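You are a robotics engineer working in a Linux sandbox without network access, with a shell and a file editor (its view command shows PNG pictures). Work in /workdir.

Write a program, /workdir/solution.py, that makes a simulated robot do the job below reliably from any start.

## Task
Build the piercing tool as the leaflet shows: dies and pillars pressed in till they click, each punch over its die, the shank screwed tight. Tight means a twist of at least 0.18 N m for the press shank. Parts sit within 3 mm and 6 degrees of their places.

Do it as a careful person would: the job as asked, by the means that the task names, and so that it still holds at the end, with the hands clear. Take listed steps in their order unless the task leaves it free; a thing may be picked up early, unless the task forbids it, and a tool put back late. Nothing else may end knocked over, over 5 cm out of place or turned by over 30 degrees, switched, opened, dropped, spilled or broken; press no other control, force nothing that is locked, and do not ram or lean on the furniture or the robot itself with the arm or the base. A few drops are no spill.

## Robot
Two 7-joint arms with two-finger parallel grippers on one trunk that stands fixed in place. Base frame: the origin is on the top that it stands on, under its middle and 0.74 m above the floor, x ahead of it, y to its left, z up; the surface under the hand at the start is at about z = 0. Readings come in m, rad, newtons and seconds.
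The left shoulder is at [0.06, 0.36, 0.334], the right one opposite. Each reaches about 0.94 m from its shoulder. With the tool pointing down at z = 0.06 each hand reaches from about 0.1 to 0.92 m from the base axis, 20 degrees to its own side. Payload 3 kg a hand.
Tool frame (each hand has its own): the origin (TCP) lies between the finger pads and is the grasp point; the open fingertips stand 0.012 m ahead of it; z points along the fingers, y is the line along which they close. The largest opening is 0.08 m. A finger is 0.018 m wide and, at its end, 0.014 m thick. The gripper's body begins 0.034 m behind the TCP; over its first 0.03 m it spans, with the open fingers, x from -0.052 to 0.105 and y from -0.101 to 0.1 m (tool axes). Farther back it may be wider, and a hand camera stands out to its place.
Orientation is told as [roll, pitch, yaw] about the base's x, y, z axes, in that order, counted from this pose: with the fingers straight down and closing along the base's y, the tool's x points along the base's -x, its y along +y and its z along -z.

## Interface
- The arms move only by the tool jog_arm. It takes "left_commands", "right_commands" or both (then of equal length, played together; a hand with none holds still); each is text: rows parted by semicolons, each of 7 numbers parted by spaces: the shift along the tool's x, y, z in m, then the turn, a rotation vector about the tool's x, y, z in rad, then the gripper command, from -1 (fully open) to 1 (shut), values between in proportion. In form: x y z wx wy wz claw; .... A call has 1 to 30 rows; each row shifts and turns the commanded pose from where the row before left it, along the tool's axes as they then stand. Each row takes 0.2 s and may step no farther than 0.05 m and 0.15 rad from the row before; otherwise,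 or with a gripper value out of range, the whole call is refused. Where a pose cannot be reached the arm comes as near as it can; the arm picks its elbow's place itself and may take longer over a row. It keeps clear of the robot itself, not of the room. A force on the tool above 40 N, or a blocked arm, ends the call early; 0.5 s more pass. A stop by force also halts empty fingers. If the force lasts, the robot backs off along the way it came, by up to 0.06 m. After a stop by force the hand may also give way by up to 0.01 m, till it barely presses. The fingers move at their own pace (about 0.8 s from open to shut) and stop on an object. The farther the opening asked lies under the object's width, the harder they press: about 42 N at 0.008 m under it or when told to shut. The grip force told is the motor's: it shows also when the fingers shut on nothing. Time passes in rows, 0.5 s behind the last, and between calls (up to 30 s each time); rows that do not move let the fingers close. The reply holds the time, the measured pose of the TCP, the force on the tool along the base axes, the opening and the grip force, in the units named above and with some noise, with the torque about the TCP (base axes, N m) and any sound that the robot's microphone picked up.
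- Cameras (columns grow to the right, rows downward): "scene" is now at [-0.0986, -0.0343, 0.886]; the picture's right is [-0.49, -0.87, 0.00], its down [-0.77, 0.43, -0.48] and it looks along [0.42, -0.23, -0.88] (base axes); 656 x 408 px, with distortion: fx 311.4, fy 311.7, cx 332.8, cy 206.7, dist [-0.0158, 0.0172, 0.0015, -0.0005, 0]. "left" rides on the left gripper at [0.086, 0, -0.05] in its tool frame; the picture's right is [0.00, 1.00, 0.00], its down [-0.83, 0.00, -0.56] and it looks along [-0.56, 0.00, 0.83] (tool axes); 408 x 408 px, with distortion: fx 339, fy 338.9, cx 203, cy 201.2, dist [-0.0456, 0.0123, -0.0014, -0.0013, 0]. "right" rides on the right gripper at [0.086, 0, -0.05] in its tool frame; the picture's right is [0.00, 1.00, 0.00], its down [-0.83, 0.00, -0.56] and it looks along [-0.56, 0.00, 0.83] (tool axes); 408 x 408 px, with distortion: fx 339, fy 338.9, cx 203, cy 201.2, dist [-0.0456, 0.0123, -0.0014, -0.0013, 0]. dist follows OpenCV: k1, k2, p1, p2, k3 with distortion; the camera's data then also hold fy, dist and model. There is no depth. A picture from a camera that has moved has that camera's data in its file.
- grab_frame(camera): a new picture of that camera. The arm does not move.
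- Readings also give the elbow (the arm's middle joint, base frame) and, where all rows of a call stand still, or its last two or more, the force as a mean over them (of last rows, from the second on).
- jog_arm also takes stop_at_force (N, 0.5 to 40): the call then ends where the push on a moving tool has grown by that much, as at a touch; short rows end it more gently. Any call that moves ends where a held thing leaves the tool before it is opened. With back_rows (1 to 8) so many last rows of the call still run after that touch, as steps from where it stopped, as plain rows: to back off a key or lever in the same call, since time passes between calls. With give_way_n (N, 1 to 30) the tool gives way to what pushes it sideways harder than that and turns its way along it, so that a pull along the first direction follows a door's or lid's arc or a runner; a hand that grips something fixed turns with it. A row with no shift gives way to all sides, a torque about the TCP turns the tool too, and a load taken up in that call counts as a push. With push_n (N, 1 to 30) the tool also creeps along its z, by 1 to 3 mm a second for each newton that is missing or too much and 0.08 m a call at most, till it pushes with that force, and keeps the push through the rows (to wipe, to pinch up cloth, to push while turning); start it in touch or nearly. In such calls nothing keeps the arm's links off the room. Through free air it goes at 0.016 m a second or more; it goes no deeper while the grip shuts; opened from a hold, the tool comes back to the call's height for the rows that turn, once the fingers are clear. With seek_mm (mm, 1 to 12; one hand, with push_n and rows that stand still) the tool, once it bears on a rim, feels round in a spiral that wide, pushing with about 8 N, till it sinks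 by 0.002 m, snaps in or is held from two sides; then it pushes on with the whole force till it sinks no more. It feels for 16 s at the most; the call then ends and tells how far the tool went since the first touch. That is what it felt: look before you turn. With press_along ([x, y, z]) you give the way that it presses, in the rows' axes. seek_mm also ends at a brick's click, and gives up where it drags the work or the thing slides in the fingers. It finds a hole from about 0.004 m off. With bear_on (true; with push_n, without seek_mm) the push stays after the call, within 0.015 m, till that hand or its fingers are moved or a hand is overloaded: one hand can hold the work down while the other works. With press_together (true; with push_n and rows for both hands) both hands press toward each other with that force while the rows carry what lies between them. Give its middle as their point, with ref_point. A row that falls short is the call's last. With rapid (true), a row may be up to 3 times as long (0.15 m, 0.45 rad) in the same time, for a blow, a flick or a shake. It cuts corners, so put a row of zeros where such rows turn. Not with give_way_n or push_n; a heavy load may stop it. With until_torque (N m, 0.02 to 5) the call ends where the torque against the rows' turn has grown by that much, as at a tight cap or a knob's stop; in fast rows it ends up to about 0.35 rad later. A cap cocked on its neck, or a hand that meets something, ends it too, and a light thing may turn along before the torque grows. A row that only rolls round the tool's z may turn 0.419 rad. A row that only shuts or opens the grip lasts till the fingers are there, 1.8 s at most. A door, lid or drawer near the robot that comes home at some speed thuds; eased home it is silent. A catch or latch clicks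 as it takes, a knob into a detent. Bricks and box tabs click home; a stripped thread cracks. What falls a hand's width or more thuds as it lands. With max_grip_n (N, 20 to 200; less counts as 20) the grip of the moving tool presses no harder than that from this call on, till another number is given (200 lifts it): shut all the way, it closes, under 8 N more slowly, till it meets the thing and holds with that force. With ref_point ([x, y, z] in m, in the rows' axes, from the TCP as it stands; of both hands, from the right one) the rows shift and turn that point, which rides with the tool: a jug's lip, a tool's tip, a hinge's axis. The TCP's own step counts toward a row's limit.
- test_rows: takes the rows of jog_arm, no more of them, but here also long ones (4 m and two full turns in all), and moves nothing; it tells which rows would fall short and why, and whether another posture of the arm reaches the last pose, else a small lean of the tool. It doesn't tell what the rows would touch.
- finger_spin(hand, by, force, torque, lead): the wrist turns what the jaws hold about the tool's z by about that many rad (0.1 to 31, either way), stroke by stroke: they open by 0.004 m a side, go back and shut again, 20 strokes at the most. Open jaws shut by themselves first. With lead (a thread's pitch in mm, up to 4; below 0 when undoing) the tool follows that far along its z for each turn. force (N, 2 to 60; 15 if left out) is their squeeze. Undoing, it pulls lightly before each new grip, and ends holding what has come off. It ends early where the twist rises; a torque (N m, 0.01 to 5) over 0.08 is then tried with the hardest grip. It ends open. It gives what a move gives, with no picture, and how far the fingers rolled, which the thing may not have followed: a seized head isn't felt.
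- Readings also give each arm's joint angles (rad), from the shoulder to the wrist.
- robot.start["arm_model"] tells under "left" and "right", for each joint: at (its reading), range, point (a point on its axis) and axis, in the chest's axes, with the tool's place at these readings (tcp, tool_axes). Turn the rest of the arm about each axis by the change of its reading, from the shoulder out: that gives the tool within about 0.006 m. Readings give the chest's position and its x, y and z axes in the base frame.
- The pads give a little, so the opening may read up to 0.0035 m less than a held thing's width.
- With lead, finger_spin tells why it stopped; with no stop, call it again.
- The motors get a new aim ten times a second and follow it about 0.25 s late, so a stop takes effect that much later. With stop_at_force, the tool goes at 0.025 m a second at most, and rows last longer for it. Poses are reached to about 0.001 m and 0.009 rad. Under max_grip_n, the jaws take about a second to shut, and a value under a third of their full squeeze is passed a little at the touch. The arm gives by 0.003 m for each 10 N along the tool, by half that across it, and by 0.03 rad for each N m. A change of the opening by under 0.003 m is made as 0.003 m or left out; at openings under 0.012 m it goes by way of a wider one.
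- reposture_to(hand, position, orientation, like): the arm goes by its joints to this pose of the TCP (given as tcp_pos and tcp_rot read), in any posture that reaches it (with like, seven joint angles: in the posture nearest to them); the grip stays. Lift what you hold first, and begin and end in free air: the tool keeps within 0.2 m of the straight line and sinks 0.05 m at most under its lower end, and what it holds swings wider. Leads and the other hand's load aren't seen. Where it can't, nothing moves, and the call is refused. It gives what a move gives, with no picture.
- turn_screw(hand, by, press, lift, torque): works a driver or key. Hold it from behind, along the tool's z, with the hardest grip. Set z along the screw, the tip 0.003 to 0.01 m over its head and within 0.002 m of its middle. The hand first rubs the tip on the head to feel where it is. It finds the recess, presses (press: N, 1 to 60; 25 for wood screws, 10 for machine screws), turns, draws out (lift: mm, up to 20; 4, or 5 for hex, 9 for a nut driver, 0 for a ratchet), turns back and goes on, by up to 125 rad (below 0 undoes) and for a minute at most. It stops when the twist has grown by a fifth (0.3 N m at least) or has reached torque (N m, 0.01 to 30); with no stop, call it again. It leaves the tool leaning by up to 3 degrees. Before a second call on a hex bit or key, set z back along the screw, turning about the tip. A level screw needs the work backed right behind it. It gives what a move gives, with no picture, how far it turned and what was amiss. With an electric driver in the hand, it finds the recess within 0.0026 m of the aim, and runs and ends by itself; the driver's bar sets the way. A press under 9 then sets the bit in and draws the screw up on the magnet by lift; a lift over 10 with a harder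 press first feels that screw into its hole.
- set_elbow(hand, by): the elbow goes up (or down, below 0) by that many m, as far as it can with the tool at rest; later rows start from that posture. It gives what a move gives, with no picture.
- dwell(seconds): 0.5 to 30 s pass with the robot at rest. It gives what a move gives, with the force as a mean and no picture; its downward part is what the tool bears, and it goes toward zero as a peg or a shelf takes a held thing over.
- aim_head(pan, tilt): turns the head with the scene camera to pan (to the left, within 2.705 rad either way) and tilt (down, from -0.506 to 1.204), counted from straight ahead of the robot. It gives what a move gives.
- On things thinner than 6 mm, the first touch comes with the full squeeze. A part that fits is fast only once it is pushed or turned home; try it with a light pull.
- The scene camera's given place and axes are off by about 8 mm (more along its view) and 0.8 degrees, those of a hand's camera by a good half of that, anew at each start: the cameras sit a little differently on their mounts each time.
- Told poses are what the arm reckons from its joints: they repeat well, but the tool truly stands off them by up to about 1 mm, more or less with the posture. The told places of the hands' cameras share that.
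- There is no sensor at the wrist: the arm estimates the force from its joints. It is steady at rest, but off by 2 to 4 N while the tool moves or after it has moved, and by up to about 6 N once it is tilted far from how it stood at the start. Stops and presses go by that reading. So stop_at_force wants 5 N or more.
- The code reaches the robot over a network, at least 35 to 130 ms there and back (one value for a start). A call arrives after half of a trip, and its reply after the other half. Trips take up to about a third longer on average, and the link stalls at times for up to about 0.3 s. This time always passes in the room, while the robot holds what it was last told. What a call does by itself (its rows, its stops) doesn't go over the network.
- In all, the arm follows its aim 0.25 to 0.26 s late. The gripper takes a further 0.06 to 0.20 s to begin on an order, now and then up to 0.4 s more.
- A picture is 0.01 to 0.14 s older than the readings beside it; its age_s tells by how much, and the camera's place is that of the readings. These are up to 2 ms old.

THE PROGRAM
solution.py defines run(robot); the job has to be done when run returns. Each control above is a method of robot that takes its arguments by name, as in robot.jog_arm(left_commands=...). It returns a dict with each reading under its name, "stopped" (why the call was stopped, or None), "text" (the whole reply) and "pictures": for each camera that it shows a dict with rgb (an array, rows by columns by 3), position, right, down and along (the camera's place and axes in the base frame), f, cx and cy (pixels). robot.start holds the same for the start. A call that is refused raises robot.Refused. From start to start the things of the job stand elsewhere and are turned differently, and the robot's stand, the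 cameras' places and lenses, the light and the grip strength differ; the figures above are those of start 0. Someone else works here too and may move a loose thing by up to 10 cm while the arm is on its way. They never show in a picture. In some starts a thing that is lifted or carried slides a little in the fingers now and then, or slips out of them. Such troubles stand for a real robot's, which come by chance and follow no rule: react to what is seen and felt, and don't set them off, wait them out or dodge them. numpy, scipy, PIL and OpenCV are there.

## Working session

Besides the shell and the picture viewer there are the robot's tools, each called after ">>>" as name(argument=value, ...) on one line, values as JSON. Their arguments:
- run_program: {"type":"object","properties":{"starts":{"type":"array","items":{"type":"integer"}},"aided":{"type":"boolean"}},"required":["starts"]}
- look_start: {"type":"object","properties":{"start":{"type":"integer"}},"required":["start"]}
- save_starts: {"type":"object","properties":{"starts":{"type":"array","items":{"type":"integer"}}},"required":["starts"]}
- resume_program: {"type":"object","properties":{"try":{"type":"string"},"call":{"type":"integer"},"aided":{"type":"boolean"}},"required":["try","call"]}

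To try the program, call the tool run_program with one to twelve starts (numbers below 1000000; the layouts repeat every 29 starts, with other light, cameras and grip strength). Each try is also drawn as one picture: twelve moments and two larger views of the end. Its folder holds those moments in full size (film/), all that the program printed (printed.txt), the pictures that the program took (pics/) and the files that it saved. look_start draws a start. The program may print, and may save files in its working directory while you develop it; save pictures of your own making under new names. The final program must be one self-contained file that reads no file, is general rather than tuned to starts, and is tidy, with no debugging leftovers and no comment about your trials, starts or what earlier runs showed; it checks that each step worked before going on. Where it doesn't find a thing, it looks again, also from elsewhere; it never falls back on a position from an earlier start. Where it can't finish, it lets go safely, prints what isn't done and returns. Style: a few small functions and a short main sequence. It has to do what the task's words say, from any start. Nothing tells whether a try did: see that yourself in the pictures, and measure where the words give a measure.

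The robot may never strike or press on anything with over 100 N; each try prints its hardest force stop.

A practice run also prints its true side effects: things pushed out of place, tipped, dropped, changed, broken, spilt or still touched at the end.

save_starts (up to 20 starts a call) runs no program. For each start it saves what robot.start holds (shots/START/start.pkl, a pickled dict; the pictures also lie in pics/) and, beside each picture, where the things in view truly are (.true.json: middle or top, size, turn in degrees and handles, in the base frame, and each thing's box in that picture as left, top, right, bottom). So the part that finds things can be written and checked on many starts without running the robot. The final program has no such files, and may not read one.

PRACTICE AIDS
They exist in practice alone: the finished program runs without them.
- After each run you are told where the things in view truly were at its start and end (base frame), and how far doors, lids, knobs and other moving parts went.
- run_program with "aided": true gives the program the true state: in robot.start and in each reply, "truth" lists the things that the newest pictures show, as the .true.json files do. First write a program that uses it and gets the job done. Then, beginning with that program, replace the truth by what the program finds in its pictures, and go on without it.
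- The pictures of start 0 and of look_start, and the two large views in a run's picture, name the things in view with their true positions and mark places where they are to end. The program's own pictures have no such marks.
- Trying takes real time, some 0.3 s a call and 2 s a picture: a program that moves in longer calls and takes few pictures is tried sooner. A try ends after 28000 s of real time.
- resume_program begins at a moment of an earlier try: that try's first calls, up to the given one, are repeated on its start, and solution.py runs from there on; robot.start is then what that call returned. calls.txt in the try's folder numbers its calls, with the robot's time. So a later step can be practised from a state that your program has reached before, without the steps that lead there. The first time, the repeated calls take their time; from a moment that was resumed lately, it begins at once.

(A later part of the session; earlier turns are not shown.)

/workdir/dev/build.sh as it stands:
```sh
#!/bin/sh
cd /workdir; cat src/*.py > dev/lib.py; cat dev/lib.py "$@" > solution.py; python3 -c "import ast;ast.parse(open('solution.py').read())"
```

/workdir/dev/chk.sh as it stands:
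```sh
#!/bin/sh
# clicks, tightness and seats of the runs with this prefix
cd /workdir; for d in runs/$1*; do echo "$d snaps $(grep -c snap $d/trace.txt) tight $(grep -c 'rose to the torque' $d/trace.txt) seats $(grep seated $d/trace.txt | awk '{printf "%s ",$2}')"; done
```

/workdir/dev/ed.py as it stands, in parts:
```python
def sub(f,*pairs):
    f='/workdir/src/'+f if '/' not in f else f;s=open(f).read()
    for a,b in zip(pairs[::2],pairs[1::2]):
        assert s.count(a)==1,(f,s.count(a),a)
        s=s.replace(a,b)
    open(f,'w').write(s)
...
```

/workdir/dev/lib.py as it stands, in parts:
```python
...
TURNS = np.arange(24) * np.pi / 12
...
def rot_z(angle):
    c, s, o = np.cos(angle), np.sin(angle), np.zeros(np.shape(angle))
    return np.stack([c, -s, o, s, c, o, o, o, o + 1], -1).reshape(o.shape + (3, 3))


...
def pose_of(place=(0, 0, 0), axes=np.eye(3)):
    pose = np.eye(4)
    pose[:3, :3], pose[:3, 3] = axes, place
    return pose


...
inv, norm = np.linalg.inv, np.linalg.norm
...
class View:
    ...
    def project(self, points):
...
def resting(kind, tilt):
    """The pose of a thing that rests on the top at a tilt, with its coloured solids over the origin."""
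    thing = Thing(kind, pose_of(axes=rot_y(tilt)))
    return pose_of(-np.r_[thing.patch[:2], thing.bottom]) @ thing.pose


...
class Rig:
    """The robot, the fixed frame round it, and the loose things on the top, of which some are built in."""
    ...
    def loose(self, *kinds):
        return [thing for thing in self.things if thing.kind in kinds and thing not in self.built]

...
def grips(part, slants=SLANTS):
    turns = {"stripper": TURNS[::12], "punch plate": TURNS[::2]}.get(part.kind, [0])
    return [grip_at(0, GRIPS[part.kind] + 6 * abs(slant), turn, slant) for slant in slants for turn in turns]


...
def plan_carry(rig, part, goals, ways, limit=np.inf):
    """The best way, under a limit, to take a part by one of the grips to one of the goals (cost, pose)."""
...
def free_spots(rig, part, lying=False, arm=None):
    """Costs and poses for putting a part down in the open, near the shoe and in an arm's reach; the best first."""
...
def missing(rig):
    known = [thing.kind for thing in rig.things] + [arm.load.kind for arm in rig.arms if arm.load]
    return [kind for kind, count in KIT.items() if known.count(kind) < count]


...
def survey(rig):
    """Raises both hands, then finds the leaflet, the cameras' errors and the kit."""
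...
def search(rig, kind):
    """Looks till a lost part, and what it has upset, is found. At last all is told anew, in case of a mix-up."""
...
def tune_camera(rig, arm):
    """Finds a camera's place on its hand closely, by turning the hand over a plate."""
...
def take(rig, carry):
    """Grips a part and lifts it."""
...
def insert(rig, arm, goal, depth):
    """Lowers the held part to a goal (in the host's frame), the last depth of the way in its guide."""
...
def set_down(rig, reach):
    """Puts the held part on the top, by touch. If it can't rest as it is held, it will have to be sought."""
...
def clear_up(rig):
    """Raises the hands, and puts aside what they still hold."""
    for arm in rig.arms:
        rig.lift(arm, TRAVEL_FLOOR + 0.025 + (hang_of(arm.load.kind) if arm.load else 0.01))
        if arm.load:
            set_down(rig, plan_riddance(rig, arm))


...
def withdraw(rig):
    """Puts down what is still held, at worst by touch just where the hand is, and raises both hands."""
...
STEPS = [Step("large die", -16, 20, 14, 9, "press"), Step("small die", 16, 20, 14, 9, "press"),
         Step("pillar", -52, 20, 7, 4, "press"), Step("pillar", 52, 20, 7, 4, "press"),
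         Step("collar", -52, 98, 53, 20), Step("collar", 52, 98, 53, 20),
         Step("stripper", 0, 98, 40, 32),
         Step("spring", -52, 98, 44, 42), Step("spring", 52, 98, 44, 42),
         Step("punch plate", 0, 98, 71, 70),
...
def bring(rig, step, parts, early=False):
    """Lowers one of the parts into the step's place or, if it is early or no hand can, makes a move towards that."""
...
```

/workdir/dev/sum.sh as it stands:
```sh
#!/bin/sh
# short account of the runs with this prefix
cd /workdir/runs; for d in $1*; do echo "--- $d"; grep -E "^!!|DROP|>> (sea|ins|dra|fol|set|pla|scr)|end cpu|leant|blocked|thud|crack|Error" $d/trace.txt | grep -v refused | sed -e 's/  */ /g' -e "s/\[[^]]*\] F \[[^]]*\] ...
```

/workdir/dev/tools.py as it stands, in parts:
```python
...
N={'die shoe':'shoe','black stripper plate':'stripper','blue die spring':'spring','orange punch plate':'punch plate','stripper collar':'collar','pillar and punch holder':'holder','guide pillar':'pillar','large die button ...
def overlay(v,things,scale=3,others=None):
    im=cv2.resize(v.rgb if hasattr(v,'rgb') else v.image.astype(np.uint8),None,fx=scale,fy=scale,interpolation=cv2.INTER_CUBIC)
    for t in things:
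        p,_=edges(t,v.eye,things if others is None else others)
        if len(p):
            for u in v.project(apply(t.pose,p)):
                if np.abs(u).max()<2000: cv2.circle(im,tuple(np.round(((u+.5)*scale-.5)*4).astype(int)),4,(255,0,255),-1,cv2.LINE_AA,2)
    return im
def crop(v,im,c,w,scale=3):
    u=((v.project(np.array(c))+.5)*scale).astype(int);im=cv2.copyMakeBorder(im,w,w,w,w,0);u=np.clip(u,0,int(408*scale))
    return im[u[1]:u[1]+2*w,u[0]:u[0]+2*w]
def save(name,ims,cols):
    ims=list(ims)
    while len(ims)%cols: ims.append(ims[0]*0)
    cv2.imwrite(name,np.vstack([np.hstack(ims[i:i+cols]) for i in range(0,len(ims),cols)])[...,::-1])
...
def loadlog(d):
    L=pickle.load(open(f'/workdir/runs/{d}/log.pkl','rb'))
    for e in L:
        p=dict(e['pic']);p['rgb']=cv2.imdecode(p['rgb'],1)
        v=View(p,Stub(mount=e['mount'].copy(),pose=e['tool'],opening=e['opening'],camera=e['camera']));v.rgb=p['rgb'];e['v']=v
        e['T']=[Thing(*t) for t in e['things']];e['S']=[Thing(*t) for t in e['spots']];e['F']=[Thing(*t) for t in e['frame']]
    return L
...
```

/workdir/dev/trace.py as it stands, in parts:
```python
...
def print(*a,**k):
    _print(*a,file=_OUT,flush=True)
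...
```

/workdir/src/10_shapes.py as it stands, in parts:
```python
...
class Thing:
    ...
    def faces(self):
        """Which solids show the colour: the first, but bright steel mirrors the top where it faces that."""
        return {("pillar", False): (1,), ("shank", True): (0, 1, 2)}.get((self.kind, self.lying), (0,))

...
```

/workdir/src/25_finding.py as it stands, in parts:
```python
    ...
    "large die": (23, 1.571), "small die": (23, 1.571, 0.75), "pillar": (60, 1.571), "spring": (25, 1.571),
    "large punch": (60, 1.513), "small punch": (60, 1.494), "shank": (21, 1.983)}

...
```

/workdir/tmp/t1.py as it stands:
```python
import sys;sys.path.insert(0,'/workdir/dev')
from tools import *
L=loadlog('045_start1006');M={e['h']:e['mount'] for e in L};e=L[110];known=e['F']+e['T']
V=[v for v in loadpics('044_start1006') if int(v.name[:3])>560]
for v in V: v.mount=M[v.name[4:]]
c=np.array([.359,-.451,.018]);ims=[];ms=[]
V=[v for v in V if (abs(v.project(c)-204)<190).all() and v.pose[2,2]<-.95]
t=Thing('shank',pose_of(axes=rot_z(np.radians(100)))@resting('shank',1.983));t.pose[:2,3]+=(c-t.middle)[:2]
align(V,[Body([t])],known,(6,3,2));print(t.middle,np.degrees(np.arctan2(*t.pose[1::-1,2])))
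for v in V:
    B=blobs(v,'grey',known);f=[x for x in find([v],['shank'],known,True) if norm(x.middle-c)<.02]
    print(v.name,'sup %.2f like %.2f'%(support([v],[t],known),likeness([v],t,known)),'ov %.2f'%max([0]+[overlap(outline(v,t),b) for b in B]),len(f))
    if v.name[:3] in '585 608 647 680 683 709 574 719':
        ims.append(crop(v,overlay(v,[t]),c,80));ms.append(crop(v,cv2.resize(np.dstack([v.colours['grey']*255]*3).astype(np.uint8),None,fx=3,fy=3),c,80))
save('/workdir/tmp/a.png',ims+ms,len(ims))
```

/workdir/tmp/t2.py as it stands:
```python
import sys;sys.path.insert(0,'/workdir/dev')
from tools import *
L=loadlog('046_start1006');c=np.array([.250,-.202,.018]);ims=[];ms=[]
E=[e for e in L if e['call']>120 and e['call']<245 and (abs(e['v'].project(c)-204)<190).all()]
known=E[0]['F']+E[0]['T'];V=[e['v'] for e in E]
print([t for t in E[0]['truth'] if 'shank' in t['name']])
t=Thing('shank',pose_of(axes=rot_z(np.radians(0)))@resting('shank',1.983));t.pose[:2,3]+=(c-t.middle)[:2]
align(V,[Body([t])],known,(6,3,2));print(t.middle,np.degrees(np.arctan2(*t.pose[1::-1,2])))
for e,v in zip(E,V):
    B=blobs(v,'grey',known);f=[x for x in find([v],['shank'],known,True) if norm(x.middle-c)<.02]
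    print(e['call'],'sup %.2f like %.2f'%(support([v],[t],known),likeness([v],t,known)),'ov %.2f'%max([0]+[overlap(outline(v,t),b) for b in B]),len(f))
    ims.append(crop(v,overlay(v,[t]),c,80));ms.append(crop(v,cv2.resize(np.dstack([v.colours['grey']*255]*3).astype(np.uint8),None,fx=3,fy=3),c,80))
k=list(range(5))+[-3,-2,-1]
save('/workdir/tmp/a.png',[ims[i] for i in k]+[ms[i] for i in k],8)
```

View /workdir/tmp/a.png

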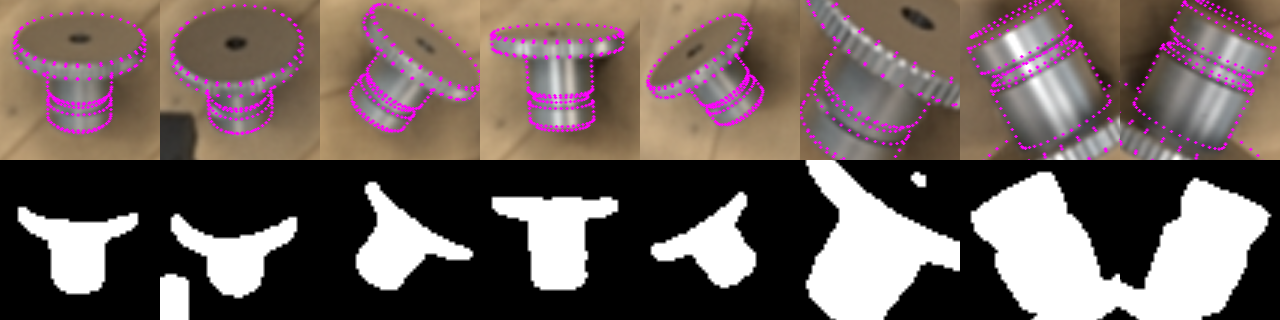

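```bash
cd /workdir/dev && python3 - <<'EOF'
from ed import *
sub('10_shapes.py','("shank", True): (0, 1, 2)','("shank", True): (1, 2)')
sub('25_finding.py','"shank": (21, 1.983)','"shank": (29, 1.983)')
EOF
cd ..; sh dev/build.sh dev/trace.py; python3 tmp/t2.py | tail -20 | cut -d' ' -f5,7,8 | tr '\n' ';'; echo; python3 tmp/t1.py | tail -21 | cut -d' ' -f5,7,8 | tr '\n' ';'
```

```text
0.48 0.62 1;0.40 0.56 1;0.50 0.63 1;0.55 0.65 1;0.54 0.63 1;0.54 0.65 1;0.36 0.54 1;0.59 0.63 1;0.47 0.63 1;0.50 0.60 1;0.36 0.56 1;0.50 0.64 1;0.00 0.00 0;0.55 0.73 1;0.54 0.67 1;0.36 0.55 1;0.60 0.63 1;0.39 0.62 1;0.53 0.48 1;0.37 0.47 0;
0.48 0.57 0;0.51 0.52 0;0.44 0.65 1;0.35 0.57 1;0.55 0.58 0;0.47 0.60 1;0.50 0.66 1;0.47 0.52 0;0.41 0.62 1;0.51 0.65 1;0.45 0.56 0;0.42 0.58 1;0.47 0.69 1;0.41 0.59 0;0.51 0.54 0;0.52 0.60 0;0.49 0.66 1;0.51 0.56 1;0.00 0.00 0;0.40 0.62 0;0.46 0.54 1;
```

```bash
cd /workdir; cat > dev/exp_shank.py <<'EOF'
def _run(robot):
    rig=Rig(robot);survey(rig);step=STEPS[-1]
    for k in range(3):
        if not rig.loose('shank') or rig.loose('shank')[0].lying: break
        rig.tried=[];part=rig.loose('shank')[0]
        spots=[(c,p@pose_of(axes=rot_z(t))@resting('shank',1.4)) for c,p in free_spots(rig,part)[k*2:30:5] for t in TURNS[k*2::8] if min(norm((a.shoulder-p[:3,3])[:2]) for a in rig.arms)>.27]
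        carry=plan_carry(rig,part,spots,grips(part,[-.5]))
        print('== LAY',k,carry.cost)
        if carry.part is None: continue
        if not carry.take.arm.tuned: tune_camera(rig,carry.take.arm)
        with suppress(Trouble): take(rig,carry);set_down(rig,carry.put)
        for _ in range(4):
            try:
                clear_up(rig)
                if 'shank' in missing(rig): search(rig,'shank')
                if not rig.loose('shank')[0].lying: print('== UPRIGHT');break
                bring(rig,step,rig.loose('shank'),early=True)
            except Loss: break
            except Trouble: pass
    withdraw(rig)
EOF
sh dev/build.sh dev/trace.py dev/exp_shank.py
```

```text
(no output)
```

>>> run_program(starts=[1006], aided=true)

```text
start 1006: the program ran to its end; ended at 628 s after 300 calls; force stops 0; side effects: none; picture: runs/047_start1006/film.png
truly, at the start (base frame, m): die shoe middle [0.298, -0.31, 0.01], turned -159.0 degrees; stripper collar middle [0.566, -0.277, 0.006], turned 153.0 degrees; blue die spring middle [0.358, -0.139, 0.014], turned -153.0 degrees; stripper collar middle [0.546, -0.547, 0.006], turned 77.0 degrees; blue die spring middle [0.422, -0.347, 0.014], turned -64.0 degrees; large piercing punch middle [0.179, -0.292, 0.031], turned -54.0 degrees; small piercing punch middle [0.403, -0.399, 0.031], turned -164.0 degrees; black stripper plate middle [0.702, -0.332, 0.005], turned -44.0 degrees; orange punch plate middle [0.502, -0.395, 0.018], turned -138.0 degrees; guide pillar middle [0.124, -0.062, 0.052], turned -20.0 degrees; guide pillar middle [0.172, -0.08, 0.052], turned -20.0 degrees; large die button middle [0.434, -0.251, 0.01], turned -62.0 degrees; small die button middle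 [0.298, -0.016, 0.01], turned 56.0 degrees; press shank middle [0.127, -0.201, 0.018], turned 15.0 degrees; piercing tool leaflet middle [0.557, -0.027, 0.133], turned -42.0 degrees; reducer leaflet middle [0.605, 0.323, 0.133], turned 135.0 degrees
truly, at the end (base frame, m): die shoe middle [0.298, -0.31, 0.01], turned -159.0 degrees; stripper collar middle [0.566, -0.277, 0.006], turned 153.0 degrees; blue die spring middle [0.358, -0.139, 0.014], turned -153.0 degrees; stripper collar middle [0.546, -0.547, 0.006], turned 77.0 degrees; blue die spring middle [0.422, -0.347, 0.014], turned -64.0 degrees; large piercing punch middle [0.179, -0.292, 0.031], turned -54.0 degrees; small piercing punch middle [0.403, -0.399, 0.031], turned -164.0 degrees; black stripper plate middle [0.702, -0.332, 0.005], turned -44.0 degrees; orange punch plate middle [0.502, -0.395, 0.018], turned -138.0 degrees; guide pillar middle [0.124, -0.062, 0.052], turned -20.0 degrees; guide pillar middle [0.172, -0.08, 0.052], turned -20.0 degrees; large die button middle [0.434, -0.251, 0.01], turned -62.0 degrees; small die button middle [0.298, -0.016, 0.01], turned 56.0 degrees; press shank middle [0.225, -0.213, 0.018], turned -90.0 degrees
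```

```bash
cd /workdir; cat > tmp/ex.sh <<'EOF'
for d in /workdir/runs/$1*; do echo "--- $d"; sed -n '/== LAY/,$p' $d/trace.txt | grep -E "^==|!!|>>|find|take" | grep -v refused | sed -e 's/  */ /g' -e 's/\.0//g' -e "s/'shank', //g"| cut -c1-80 | uniq | head -50 | tr '\n' ';'; echo; done
EOF
sh tmp/ex.sh 047
```

```text
--- /workdir/runs/047_start1006
== LAY 0 10.255181975563273; take left shank [ 126.9 -202. 0. ] slant -0.50 cost 4.3+6; >> set_down #89; >> search #98; find [(0.52, [328, -495, 25], 114)]; >> inspect #102; find [(0.51, [328, -494, 25], 114)]; take right shank [ 327.5 -493.9 25.1] slant -0.16 cost 3.3+6.3; >> set_down #150; >> search #160; find [(0.49, [409, -172, 0], 0)];== UPRIGHT;== LAY 1 5.432816797373812; take right shank [ 408.5 -171.5 0. ] slant -0.50 cost 2+3.4; >> set_down #177; >> search #187; find [(0.36, [349, -535, 25], 114)]; >> inspect #197; find [(0.53, [350, -536, 25], 114)]; take right shank [ 349.8 -535.5 25.1] slant -0.16 cost 0.9+5.5; >> set_down #219; >> search #231; find [(0.51, [224, -202, 0], 0)];== UPRIGHT;== LAY 2 5.854334123070053; take right shank [ 223.6 -201.7 0. ] slant -0.50 cost 2.7+3.1; >> set_down #247; >> search #256; find [(0.52, [276, -512, 25], 114)]; >> inspect #259; find [(0.54, [275, -512, 25], 114)]; take right shank [ 275.3 -512.5 25.1] slant -0.41 cost 2+5.1; >> set_down #281; >> search #292; find [(0.52, [225, -214, 0], 0)];== UPRIGHT; >> withdraw #295;
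```

```bash
cd /workdir; sh dev/build.sh dev/trace.py
```

```text
(no output)
```

>>> run_program(starts=[203,204,215,216,218], aided=true)

```text
start 203: the program ran to its end; ended at 1325 s after 597 calls; force stops 2, the hardest at 40 N; side effects: none; picture: runs/048_start203/film.png
truly, at the start (base frame, m): die shoe middle [0.388, -0.192, 0.01], turned -143.0 degrees; stripper collar middle [0.573, -0.311, 0.006], turned -120.0 degrees; blue die spring middle [0.363, -0.403, 0.014], turned 98.0 degrees; stripper collar middle [0.685, -0.381, 0.006], turned -113.0 degrees; blue die spring middle [0.386, -0.501, 0.014], turned 30.0 degrees; large piercing punch middle [0.308, -0.027, 0.031], turned 152.0 degrees; small piercing punch middle [0.256, -0.02, 0.031], turned 131.0 degrees; black stripper plate middle [0.442, -0.338, 0.005], turned -55.0 degrees; orange punch plate middle [0.245, -0.343, 0.018], turned -73.0 degrees; guide pillar middle [0.157, -0.001, 0.052], turned -45.0 degrees; guide pillar middle [0.194, -0.038, 0.052], turned -45.0 degrees; large die button middle [0.275, -0.246, 0.01], turned -110.0 degrees; small die button middle [0.513, -0.248, 0.01], turned 162.0 degrees; press shank middle [0.092, -0.179, 0.018], turned -130.0 degrees; piercing tool leaflet middle [0.612, -0.075, 0.133], turned -40.0 degrees; reducer leaflet middle [0.605, 0.323, 0.133], turned 135.0 degrees
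truly, at the end (base frame, m): die shoe middle [0.388, -0.193, 0.01], turned -143.0 degrees; blue die spring middle [0.43, -0.162, 0.056], turned -91.0 degrees; large piercing punch middle [0.401, -0.184, 0.065], turned 145.0 degrees; black stripper plate middle [0.388, -0.193, 0.037], turned -144.0 degrees; orange punch plate middle [0.388, -0.193, 0.088], turned -143.0 degrees; guide pillar middle [0.346, -0.224, 0.051], turned 37.0 degrees; guide pillar middle [0.43, -0.162, 0.051], turned -173.0 degrees; press shank middle [0.388, -0.193, 0.114], turned -173.0 degrees

start 204: the program ran to its end; ended at 1462 s after 615 calls; force stops 1, the hardest at 40 N; side effects: none; picture: runs/048_start204/film.png
truly, at the start (base frame, m): die shoe middle [0.425, 0.178, 0.01], turned -51.0 degrees; stripper collar middle [0.341, 0.291, 0.006], turned -21.0 degrees; blue die spring middle [0.394, 0.462, 0.014], turned 97.0 degrees; stripper collar middle [0.325, 0.08, 0.006], turned 162.0 degrees; blue die spring middle [0.323, 0.341, 0.014], turned 40.0 degrees; large piercing punch middle [0.292, 0.387, 0.031], turned 126.0 degrees; small piercing punch middle [0.536, 0.237, 0.031], turned 177.0 degrees; black stripper plate middle [0.103, 0.159, 0.005], turned 38.0 degrees; orange punch plate middle [0.232, 0.038, 0.018], turned -6.0 degrees; guide pillar middle [0.558, 0.401, 0.052], turned -128.0 degrees; guide pillar middle [0.526, 0.36, 0.052], turned -128.0 degrees; large die button middle [0.359, 0.374, 0.01], turned -101.0 degrees; small die button middle [0.411, 0.357, 0.01], turned 166.0 degrees; press shank middle [0.576, 0.564, 0.018], turned 161.0 degrees; piercing tool leaflet middle [0.538, -0.045, 0.133], turned -133.0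 degrees; pillar and punch holder middle [0.51, 0.34, 0.012], turned -128.0 degrees
truly, at the end (base frame, m): die shoe middle [0.426, 0.178, 0.01], turned -51.0 degrees; large piercing punch middle [0.415, 0.19, 0.065], turned -30.0 degrees; small piercing punch middle [0.436, 0.166, 0.065], turned 4.0 degrees; black stripper plate middle [0.426, 0.178, 0.037], turned -51.0 degrees; orange punch plate middle [0.426, 0.178, 0.088], turned -50.0 degrees; guide pillar middle [0.393, 0.218, 0.051], turned -49.0 degrees; guide pillar middle [0.459, 0.137, 0.051], turned 84.0 degrees; press shank middle [0.426, 0.178, 0.114], turned 113.0 degrees

start 215: the program ran to its end; ended at 1355 s after 612 calls; force stops 0; side effects: none; picture: runs/048_start215/film.png
truly, at the start (base frame, m): die shoe middle [0.354, -0.264, 0.01], turned -48.0 degrees; stripper collar middle [0.334, -0.37, 0.006], turned 57.0 degrees; blue die spring middle [0.541, -0.43, 0.014], turned -67.0 degrees; stripper collar middle [0.367, -0.496, 0.006], turned 149.0 degrees; blue die spring middle [0.482, -0.133, 0.014], turned -156.0 degrees; large piercing punch middle [0.066, -0.208, 0.031], turned -137.0 degrees; small piercing punch middle [0.371, -0.131, 0.031], turned -27.0 degrees; black stripper plate middle [0.246, -0.409, 0.005], turned -73.0 degrees; orange punch plate middle [0.535, -0.284, 0.018], turned 145.0 degrees; guide pillar middle [0.119, -0.044, 0.052], turned -53.0 degrees; guide pillar middle [0.15, -0.085, 0.052], turned -53.0 degrees; large die button middle [0.213, 0.138, 0.01], turned 159.0 degrees; small die button middle [0.282, -0.119, 0.01], turned 26.0 degrees; press shank middle [0.146, -0.273, 0.018], turned -96.0 degrees;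 piercing tool leaflet middle [0.591, -0.022, 0.133], turned -45.0 degrees
truly, at the end (base frame, m): die shoe middle [0.354, -0.264, 0.01], turned -48.0 degrees; blue die spring middle [0.319, -0.225, 0.056], turned 111.0 degrees; small piercing punch middle [0.364, -0.275, 0.065], turned -59.0 degrees; black stripper plate middle [0.354, -0.264, 0.037], turned -48.0 degrees; orange punch plate middle [0.354, -0.264, 0.088], turned -47.0 degrees; guide pillar middle [0.389, -0.302, 0.051], turned 147.0 degrees; guide pillar middle [0.319, -0.225, 0.051], turned -33.0 degrees; press shank middle [0.354, -0.264, 0.114], turned -149.0 degrees

start 216: the program ran to its end; ended at 1357 s after 603 calls; force stops 1, the hardest at 40 N; side effects: none; picture: runs/048_start216/film.png
truly, at the start (base frame, m): die shoe middle [0.251, 0.34, 0.01], turned -120.0 degrees; stripper collar middle [0.301, -0.019, 0.006], turned -153.0 degrees; blue die spring middle [0.281, 0.118, 0.014], turned -103.0 degrees; stripper collar middle [0.338, 0.281, 0.006], turned 47.0 degrees; blue die spring middle [0.332, 0.053, 0.014], turned 14.0 degrees; large piercing punch middle [0.57, 0.306, 0.031], turned -80.0 degrees; small piercing punch middle [0.357, 0.217, 0.031], turned -59.0 degrees; black stripper plate middle [0.185, 0.054, 0.005], turned 70.0 degrees; orange punch plate middle [0.498, 0.213, 0.018], turned 54.0 degrees; guide pillar middle [0.564, 0.409, 0.052], turned -135.0 degrees; guide pillar middle [0.528, 0.372, 0.052], turned -135.0 degrees; large die button middle [0.472, 0.52, 0.01], turned 127.0 degrees; small die button middle [0.471, 0.416, 0.01], turned 118.0 degrees; press shank middle [0.37, 0.446, 0.018], turned -91.0 degrees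; piercing tool leaflet middle [0.53, 0.0, 0.133], turned -134.0 degrees; pillar and punch holder middle [0.509, 0.354, 0.012], turned -135.0 degrees
truly, at the end (base frame, m): die shoe middle [0.251, 0.34, 0.01], turned -120.0 degrees; black stripper plate middle [0.251, 0.339, 0.037], turned -120.0 degrees; orange punch plate middle [0.251, 0.34, 0.088], turned -120.0 degrees; guide pillar middle [0.225, 0.295, 0.051], turned 179.0 degrees; guide pillar middle [0.277, 0.385, 0.051], turned -44.0 degrees; press shank middle [0.251, 0.34, 0.114], turned -52.0 degrees

start 218: the program ran to its end; ended at 1360 s after 627 calls; force stops 1, the hardest at 40 N; side effects: none; picture: runs/048_start218/film.png
truly, at the start (base frame, m): die shoe middle [0.339, -0.261, 0.01], turned -39.0 degrees; stripper collar middle [0.45, -0.138, 0.006], turned -8.0 degrees; stripper collar middle [0.589, -0.538, 0.006], turned 75.0 degrees; blue die spring middle [0.38, -0.38, 0.014], turned 44.0 degrees; large piercing punch middle [0.372, -0.117, 0.031], turned -129.0 degrees; small piercing punch middle [0.394, -0.189, 0.031], turned -100.0 degrees; black stripper plate middle [0.361, -0.486, 0.005], turned 52.0 degrees; orange punch plate middle [0.559, -0.346, 0.018], turned -157.0 degrees; guide pillar middle [0.169, 0.0, 0.052], turned -50.0 degrees; guide pillar middle [0.202, -0.04, 0.052], turned -50.0 degrees; large die button middle [0.174, -0.175, 0.01], turned 16.0 degrees; small die button middle [0.098, -0.179, 0.01], turned -58.0 degrees; press shank middle [0.131, -0.112, 0.018], turned 170.0 degrees; piercing tool leaflet middle [0.546, -0.026, 0.133], turned -45.0 degrees
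truly, at the end (base frame, m): die shoe middle [0.338, -0.261, 0.01], turned -39.0 degrees; blue die spring middle [0.379, -0.294, 0.056], turned 35.0 degrees; blue die spring middle [0.298, -0.229, 0.056], turned -86.0 degrees; large piercing punch middle [0.326, -0.252, 0.065], turned -175.0 degrees; black stripper plate middle [0.339, -0.262, 0.037], turned -39.0 degrees; orange punch plate middle [0.338, -0.261, 0.088], turned -38.0 degrees; guide pillar middle [0.379, -0.294, 0.051], turned -9.0 degrees; guide pillar middle [0.298, -0.229, 0.051], turned -54.0 degrees; press shank middle [0.338, -0.261, 0.114], turned -129.0 degrees
```

```bash
cd /workdir; sh dev/sum.sh 048; sh dev/chk.sh 048
```

```text
--- 048_start203
!! #86 the large die slipped out; >> search #87;!! #295 the collar is not where it was; >> search #296;end cpu211;
--- 048_start204
 #292 jog r t546  w14.4 foot [102.9 160. 165.6] sl0.79 {'stopped': 'stopped in row 12 (right hand): the held t;!! #292 the stripper slipped out; >> search #292;!! #496 the shank slipped out; >> search #496; >> inspect #499; >> set_down #519; >> search #529;end cpu235;
--- 048_start215
 >> set_down #89; >> set_down #336;end cpu203;
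--- 048_start216
 >> set_down #322; >> set_down #517;end cpu247;
--- 048_start218
 >> set_down #128;end cpu227;
runs/048_start203 snaps 4 tight 2 seats 0.8 0.4 -0.1 -0.3 -0.5 -0.0 -0.2 -0.3 -0.1 tool 
runs/048_start204 snaps 4 tight 2 seats 0.4 -0.2 0.3 -0.1 -0.1 0.3 -0.3 -0.1 -0.7 tool 
runs/048_start215 snaps 4 tight 2 seats 0.7 0.0 0.1 -0.1 -0.1 0.6 0.2 0.2 -0.2 tool 
runs/048_start216 snaps 4 tight 2 seats 0.0 -0.3 0.1 -0.8 -0.0 0.0 -0.2 -0.0 0.4 tool 
runs/048_start218 snaps 4 tight 2 seats -0.4 0.3 0.4 -0.0 -0.2 0.1 -0.3 -0.0 -0.7 tool 
```

```bash
cd /workdir; grep -B3 -A14 "!! #496" runs/048_start204/trace.txt | grep -vE "spot|missing" | sed -e 's/  */ /g' -e 's/ F \[[^]]*\]//' | cut -c1-120 | head -12; sh dev/build.sh dev/trace.py dev/exp_inject.py
```

```text
 #494 rep r t965 [ 585.5 -720.6 465.9] w24.4 sl1.05 
 #495 rep r t967 [ 159.8 -934.1 482.5] w24.4 sl1.10 
 #496 rep r t969 [-235.1 -793.3 521. ] w24.4 sl0.79 
!! #496 the shank slipped out
shank: the shank slipped out
 >> search #496
 #497 rep l t974 [571.4 334. 329.8] w0.0 sl1.20 
 find [('shank', 0.66, [609.0, 231.0, 25.0], 114)]
 >> inspect #499
 #500 rep l t978 [638.3 265.9 167.1] w0.0 sl1.06 
 #503 rep l t983 [600.7 305.3 181.8] w0.0 sl0.80 
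 #506 rep l t986 [548.2 275.7 181.1] w0.0 sl0.63 
```

>>> run_program(starts=[222,224,226], aided=true)

```text
start 222: the program ran to its end; ended at 3034 s after 1333 calls; force stops 3, the hardest at 46 N; side effects: pt stripper was dropped, not set down; pt pillar was dropped, not set down; picture: runs/049_start222/film.png
truly, at the start (base frame, m): die shoe middle [0.271, 0.165, 0.01], turned -133.0 degrees; stripper collar middle [0.2, 0.073, 0.006], turned -47.0 degrees; blue die spring middle [0.218, 0.028, 0.014], turned -34.0 degrees; stripper collar middle [0.226, -0.045, 0.006], turned 104.0 degrees; blue die spring middle [0.287, 0.342, 0.014], turned 89.0 degrees; large piercing punch middle [0.363, 0.34, 0.031], turned -108.0 degrees; small piercing punch middle [0.471, 0.247, 0.031], turned -49.0 degrees; black stripper plate middle [0.169, 0.243, 0.005], turned -118.0 degrees; orange punch plate middle [0.127, -0.168, 0.018], turned -144.0 degrees; guide pillar middle [0.501, 0.37, 0.052], turned -132.0 degrees; guide pillar middle [0.466, 0.331, 0.052], turned -132.0 degrees; large die button middle [0.482, 0.199, 0.01], turned 35.0 degrees; small die button middle [0.137, 0.101, 0.01], turned -70.0 degrees; press shank middle [0.369, 0.108, 0.018], turned -73.0 degrees; piercing tool leaflet middle [0.529, -0.002, 0.133], turned -146.0 degrees; reducer leaflet middle [0.818, -0.111, 0.133], turned 45.0 degrees
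truly, at the end (base frame, m): die shoe middle [0.271, 0.165, 0.01], turned -133.0 degrees; blue die spring middle [0.307, 0.202, 0.056], turned 143.0 degrees; blue die spring middle [0.236, 0.126, 0.056], turned -48.0 degrees; large piercing punch middle [0.355, 0.361, 0.009], turned -154.0 degrees; small piercing punch middle [0.471, 0.247, 0.031], turned -49.0 degrees; black stripper plate middle [0.271, 0.164, 0.037], turned -133.0 degrees; orange punch plate middle [0.318, 0.102, 0.015], turned -109.0 degrees; guide pillar middle [0.307, 0.202, 0.051], turned 2.0 degrees; guide pillar middle [0.235, 0.127, 0.051], turned -124.0 degrees; large die button middle [0.282, 0.176, 0.019], turned -125.0 degrees; small die button middle [0.26, 0.153, 0.019], turned -103.0 degrees; press shank middle [0.375, 0.105, 0.018], turned -76.0 degrees

start 224: the program ran to its end; ended at 1276 s after 620 calls; force stops 0; side effects: none; picture: runs/049_start224/film.png
truly, at the start (base frame, m): die shoe middle [0.259, 0.183, 0.01], turned -135.0 degrees; stripper collar middle [0.147, -0.157, 0.006], turned -144.0 degrees; blue die spring middle [0.239, 0.286, 0.014], turned -63.0 degrees; stripper collar middle [0.124, -0.032, 0.006], turned 68.0 degrees; blue die spring middle [0.031, 0.195, 0.014], turned -110.0 degrees; large piercing punch middle [0.188, 0.214, 0.031], turned -93.0 degrees; black stripper plate middle [0.126, 0.099, 0.005], turned 115.0 degrees; orange punch plate middle [0.238, -0.035, 0.018], turned -125.0 degrees; guide pillar middle [0.469, 0.369, 0.052], turned -132.0 degrees; guide pillar middle [0.435, 0.331, 0.052], turned -132.0 degrees; large die button middle [0.34, 0.026, 0.01], turned -115.0 degrees; small die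 button middle [0.483, 0.194, 0.01], turned 5.0 degrees; press shank middle [0.295, 0.332, 0.018], turned -45.0 degrees; piercing tool leaflet middle [0.564, 0.002, 0.133], turned -135.0 degrees; reducer leaflet middle [0.818, -0.111, 0.133], turned 45.0 degrees; pillar and punch holder middle [0.417, 0.311, 0.012], turned -132.0 degrees
truly, at the end (base frame, m): die shoe middle [0.259, 0.184, 0.01], turned -135.0 degrees; stripper collar middle [0.147, -0.157, 0.006], turned -144.0 degrees; blue die spring middle [0.239, 0.286, 0.014], turned -63.0 degrees; stripper collar middle [0.124, -0.032, 0.006], turned 68.0 degrees; blue die spring middle [0.031, 0.195, 0.014], turned -110.0 degrees; large piercing punch middle [0.151, 0.231, 0.009], turned -115.0 degrees; small piercing punch middle [0.253, 0.408, 0.031], turned 30.0 degrees; black stripper plate middle [0.126, 0.099, 0.005], turned 115.0 degrees; orange punch plate middle [0.238, -0.035, 0.018], turned -125.0 degrees; guide pillar middle [0.181, 0.204, 0.008], turned -31.0 degrees; guide pillar middle [0.296, 0.22, 0.051], turned -43.0 degrees; large die button middle [0.27, 0.195, 0.019], turned 38.0 degrees; small die button middle [0.248, 0.172, 0.019], turned -102.0 degrees; press shank middle [0.295, 0.332, 0.018], turned -45.0 degrees

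start 226: the program ran to its end; ended at 1664 s after 888 calls; force stops 4, the hardest at 54 N; side effects: none; picture: runs/049_start226/film.png
truly, at the start (base frame, m): die shoe middle [0.403, 0.186, 0.01], turned -31.0 degrees; stripper collar middle [0.309, -0.09, 0.006], turned -130.0 degrees; blue die spring middle [0.236, 0.19, 0.014], turned 179.0 degrees; stripper collar middle [0.201, 0.281, 0.006], turned -115.0 degrees; blue die spring middle [0.267, 0.326, 0.014], turned 84.0 degrees; large piercing punch middle [0.498, 0.478, 0.031], turned -100.0 degrees; small piercing punch middle [0.346, 0.48, 0.031], turned -121.0 degrees; black stripper plate middle [0.163, 0.104, 0.005], turned -123.0 degrees; orange punch plate middle [0.298, 0.042, 0.018], turned 29.0 degrees; guide pillar middle [0.558, 0.444, 0.052], turned -133.0 degrees; guide pillar middle [0.522, 0.406, 0.052], turned -133.0 degrees; large die button middle [0.295, 0.162, 0.01], turned -177.0 degrees; small die button middle [0.587, 0.217, 0.01], turned -61.0 degrees; press shank middle [0.667, 0.321, 0.018], turned 151.0 degrees; piercing tool leaflet middle [0.62, 0.038, 0.133], turned -135.0 degrees; pillar and punch holder middle [0.505, 0.387, 0.012], turned -133.0 degrees
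truly, at the end (base frame, m):
```

```bash
cd /workdir; sh dev/sum.sh 049 70 | sed -e 's/foot[^;]*//g' -e 's/ way \[[^]]*\]//g' -e 's/the [a-z ]* slipped out/slip/g'; sh dev/chk.sh 049
```

```text
--- 049_start222
 >> plan_clearing #50; >> drag #50; >> search #57; >> plan_clearing #68; >> drag #68; >> search #77;DROP large die [0.311 0.181 0.135]; #122 jog r t283  w79.6 sl0.90 {'heard': 'thud'};!! #123 slip; >> search #156;DROP small die [0.137 0.101 0.123]; #207 jog r t435  w79.9 sl0.81 {'heard': 'thud'};!! #208 slip; >> search #208; >> inspect #214; >> set_down #262; >> set_down #285;DROP pillar [0.354 0.241 0.133]; #349 jog r t744  w79.6 sl1.20 {'heard': 'thud'};!! #350 slip; >> search #354; >> inspect #357;DROP pillar [0.341 0.266 0.202]; #412 jog r t866  w79.9 sl0.27 {'heard': 'thud, thud'};!! #413 slip; >> search #413; >> inspect #416; >> plan_clearing #425;!! #429 the large punch is not where it was; >> set_down #440; >> set_down #467;DROP collar [0.199 0.072 0.124];!! #530 slip; >> search #530; >> inspect #536;DROP collar [0.232 0.098 0.133]; #598 jog r t1284  w79.9 sl0.49 {'heard': 'thud'};!! #599 slip; >> search #613;DROP stripper [0.209 0.408 0.161]; #657 jog l t1401  w79.9 sl0.19 {'heard': 'thud'};!! #658 slip; >> search #658;!! #671 the left arm does not get down to the stripper; >> set_down #684;DROP spring [0.303 0.226 0.135]; #750 jog r t1610  w79.6 sl1.06 {'heard': 'thud'};!! #751 slip; >> search #763; >> inspect #766;DROP spring [0.265 0.424 0.145]; #816 jog r t1760  w79.9 sl0.93 {'heard': 'thud'};!! #817 slip; >> search #817; >> inspect #822; >> set_down #842;DROP punch plate [0.265 0.151 0.177];!! #906 slip; >> search #922; >> inspect #974;!! #984 the punch plate is nowhere to be seen; >> search #996; >> inspect #1054;!! #1065 the punch plate is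 nowhere to be seen;!! #1089 given up;!! #1103 given up;!! #1115 given up;!! #1134 given up;!! #1148 given up;!! #1160 given up;
--- 049_start224
!! #75 the large die is not where it was; >> search #76;DROP large die [ 0.306 -0.027 0.123]; #92 jog r t175  w79.8 sl0.29 {'heard': 'thud'};!! #93 slip; >> search #93;DROP small die [0.483 0.193 0.125]; #148 jog r t271  w80.0 sl0.77 {'heard': 'thud'};!! #149 slip; >> search #149; >> inspect #152; >> set_down #173; >> set_down #221; >> set_down #247; >> set_down #272; >> set_down #297;DROP pillar [0.435 0.33 0.125]; #358 jog r t774  w79.8 sl0.81 {'heard': 'thud'};!! #359 slip; >> search #359;DROP pillar [0.222 0.147 0.133]; #410 jog r t864  w79.5 sl0.48 {'heard': 'thud'};!! #411 slip; >> search #415; >> inspect #419; >> inspect #485; >> inspect #498;!! #514 the pillar is nowhere to be seen; >> search #514; >> inspect #533; >> inspect #596; >> plan_clearing #605; >> drag #605;!! #605 the pillar is hemmed in; >> plan_clearing #605; >> drag #605;!! #605 the pillar is hemmed in; >> plan_clearing #605; >> drag #605;!! #605 the pillar is hemmed in; >> plan_clearing #605; >> drag #605;!! #605 the pillar is hemmed in; >> plan_clearing #605; >> drag #605;!! #605 the pillar is hemmed in; >> plan_clearing #605; >> drag #605;!! #605 the pillar is hemmed in; >> plan_clearing #605; >> drag #605;!! #605 the pillar is hemmed in; >> plan_clearing #605; >> drag #605;!! #605 the pillar is hemmed in; >> plan_clearing #605; >> drag #605;!! #605 the pillar is hemmed in; >> plan_clearing #605; >> drag #605;!! #605 the pillar is hemmed in; >> plan_clearing #605; >> drag #605;!! #605 the pillar is hemmed in; >> plan_clearing #605; >> drag #605;!! #605 the pillar is hemmed in; >> plan_clearing #605; >> drag #605;!! #605 the pillar is hemmed in;
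--- 049_start226
DROP large die [0.371 0.189 0.135]; #83 jog r t158  w79.4 sl0.47 {'heard': 'thud'};!! #84 slip; >> search #139;DROP small die [0.586 0.218 0.123]; #212 jog l t378  w79.7 sl0.39 {'heard': 'thud'};!! #213 slip; >> search #213;DROP pillar [0.403 0.267 0.135]; #276 jog l t492  w80.0 sl0.15 {'heard': 'thud'};!! #277 slip; >> search #282; >> inspect #285;DROP pillar [0.388 0.262 0.202]; #347 jog r t631  w80.0 sl-0.00 {'heard': 'thud'};!! #348 slip; >> search #348; >> inspect #353;!! #368 the pillar is not where it was; >> search #368; >> inspect #372; >> set_down #396; #400 jog r t757  w15.2 ; #401 jog r t758  w24.2 sl0.71 {'the right wrist leant on something, up to 5 N': ''};DROP collar [0.357 0.204 0.135]; #455 jog r t850  w80.0 sl0.72 {'heard': 'thud'};!! #456 slip; >> search #469;DROP collar [0.201 0.281 0.12 ]; #509 jog r t938  w80.0 sl1.12 {'heard': 'thud'};!! #510 slip; >> search #510;!! #520 the collar is not where it was; >> search #520;!! #526 the collar is not where it was; >> search #526;!! #587 the collar is not where it was; >> search #587;!! #605 the collar is not where it was; >> search #605;!! #675 the collar is not where it was; >> search #675;!! #697 the collar is not where it was; >> search #697;!! #773 the collar is not where it was; >> search #774;!! #790 the collar is not where it was; >> search #790;!! #817 the collar is not where it was; >> search #817;!! #876 the collar could not be built in;end cpu775;
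runs/049_start222 snaps 4 tight 0 seats 0.4 inf -0.6 0.3 inf 0.1 -0.2 inf inf inf inf inf inf inf inf inf inf inf inf inf inf inf inf inf inf inf 
runs/049_start224 snaps 3 tight 0 seats 
runs/049_start226 snaps 4 tight 0 seats inf -0.4 
```

```bash
cd /workdir; python3 - <<'EOF'
import sys;sys.path.insert(0,'/workdir/dev')
from tools import *
ims=[]
def best(run,name,lo,hi,n,pick=0):
    L=[e for e in loadlog(run) if lo<e['call']<hi]
    T=[t for e in L for t in e['truth'] if name in t['name'] and pick(t)];print(T[0],T[-1]);c=np.array(T[0]['centre'])
    E=sorted([e for e in L if (abs(e['v'].project(c)-204)<150).all()],key=lambda e:norm(e['v'].eye-c))
    for e in E[:1]+E[len(E)//2:][:n-1]: ims.append(cv2.resize(crop(e['v'],overlay(e['v'],[t for t in e['T'] if t.kind==N[T[0]['name']]]),c,220),(300,300),interpolation=cv2.INTER_AREA))
best('049_start226','collar',510,600,2,lambda t:t['centre'][1]>.22 and t['centre'][0]<.33)
best('049_start224','pillar',590,620,1,lambda t:t['tilt']>45)
best('049_start222','punch plate',906,1000,1,lambda t:1)
save('/workdir/tmp/a.png',ims,4)
EOF
sed -n '/!! #510/,/!! #587/p' runs/049_start226/trace.txt | grep -E "find|spot|!!|take" | cut -c1-150 | head -12
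```

```text
!! #510 the collar slipped out
   spot v80 spring 0.68 [ 0.4 -1.5  0.   0.   0.   0. ]
   spot v80 spring 0.72 [-0.5 -1.1  0.   0.   0.   0.1]
  find [('collar', 0.36, [217.0, 274.0, 0.0], 0)]
  take right collar [217.4 274.4   0. ] slant -0.25 cost 2.0+1.1
   spot v82 collar 0.27 [ 0.  -0.8  0.   0.   0.   0. ]
!! #520 the collar is not where it was
   spot v83 spring 0.77 [ 0.2 -1.5 -0.  -0.   0.   0. ]
   spot v83 spring 0.73 [-0.9 -1.3 -0.   0.   0.  -0. ]
  find [('collar', 0.37, [218.0, 272.0, 0.0], 0)]
  take right collar [218.4 272.2   0. ] slant -0.25 cost 1.9+1.1
   spot v84 collar 0.22 [-4.   0.1  0.   0.   0.   0. ]Traceback (most recent call last):
  File "<stdin>", line 9, in <module>
  File "<stdin>", line 6, in best
IndexError: list index out of range
```

View /workdir/tmp/a.png

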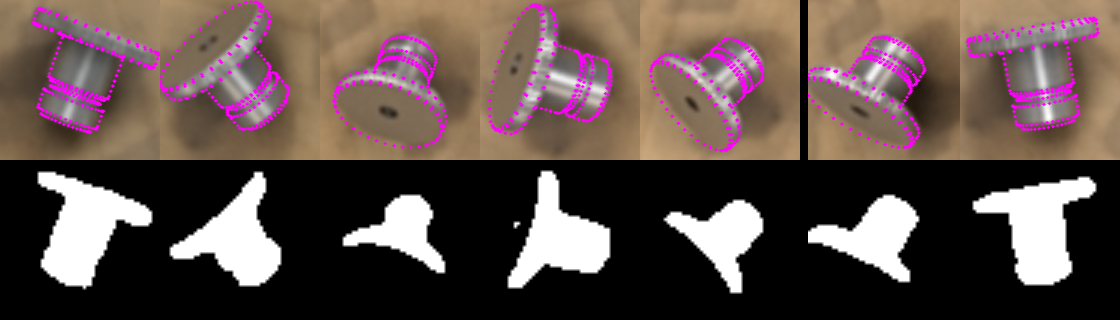

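```bash
cd /workdir; python3 - <<'EOF'
import sys;sys.path.insert(0,'/workdir/dev')
from tools import *
ims=[]
def best(run,name,lo,hi,n,c):
    L=[e for e in loadlog(run) if lo<e['call']<hi];c=np.array(c)
    T=[t for e in L for t in e['truth'] or [] if name in t['name'] and norm(t['centre']-c)<.05];print(T[:1])
    E=sorted([e for e in L if (abs(e['v'].project(c)-204)<170).all()],key=lambda e:norm(e['v'].eye-c))
    for e in E[:1]+E[len(E)//2:][:n-1]: ims.append(cv2.resize(crop(e['v'],overlay(e['v'],[]),c,200),(300,300),interpolation=cv2.INTER_AREA))
best('049_start226','collar',510,600,2,(.217,.274,.01))
best('049_start224','pillar',590,620,1,(.181,.204,.008))
best('049_start222','punch plate',906,1000,1,(.318,.102,.015))
save('/workdir/tmp/b.png',ims,4)
EOF
```

```text
[]
[{'name': 'guide pillar', 'centre': [0.181, 0.204, 0.008], 'size': [0.016, 0.016, 0.094], 'yaw': -31.0, 'tilt': 90, 'foot_top_z': [-0.003, 0.019]}]
[{'name': 'orange punch plate', 'centre': [0.318, 0.102, 0.015], 'size': [0.138, 0.05, 0.036], 'yaw': -109.0, 'tilt': 138, 'foot_top_z': [-0.015, 0.045]}]
```

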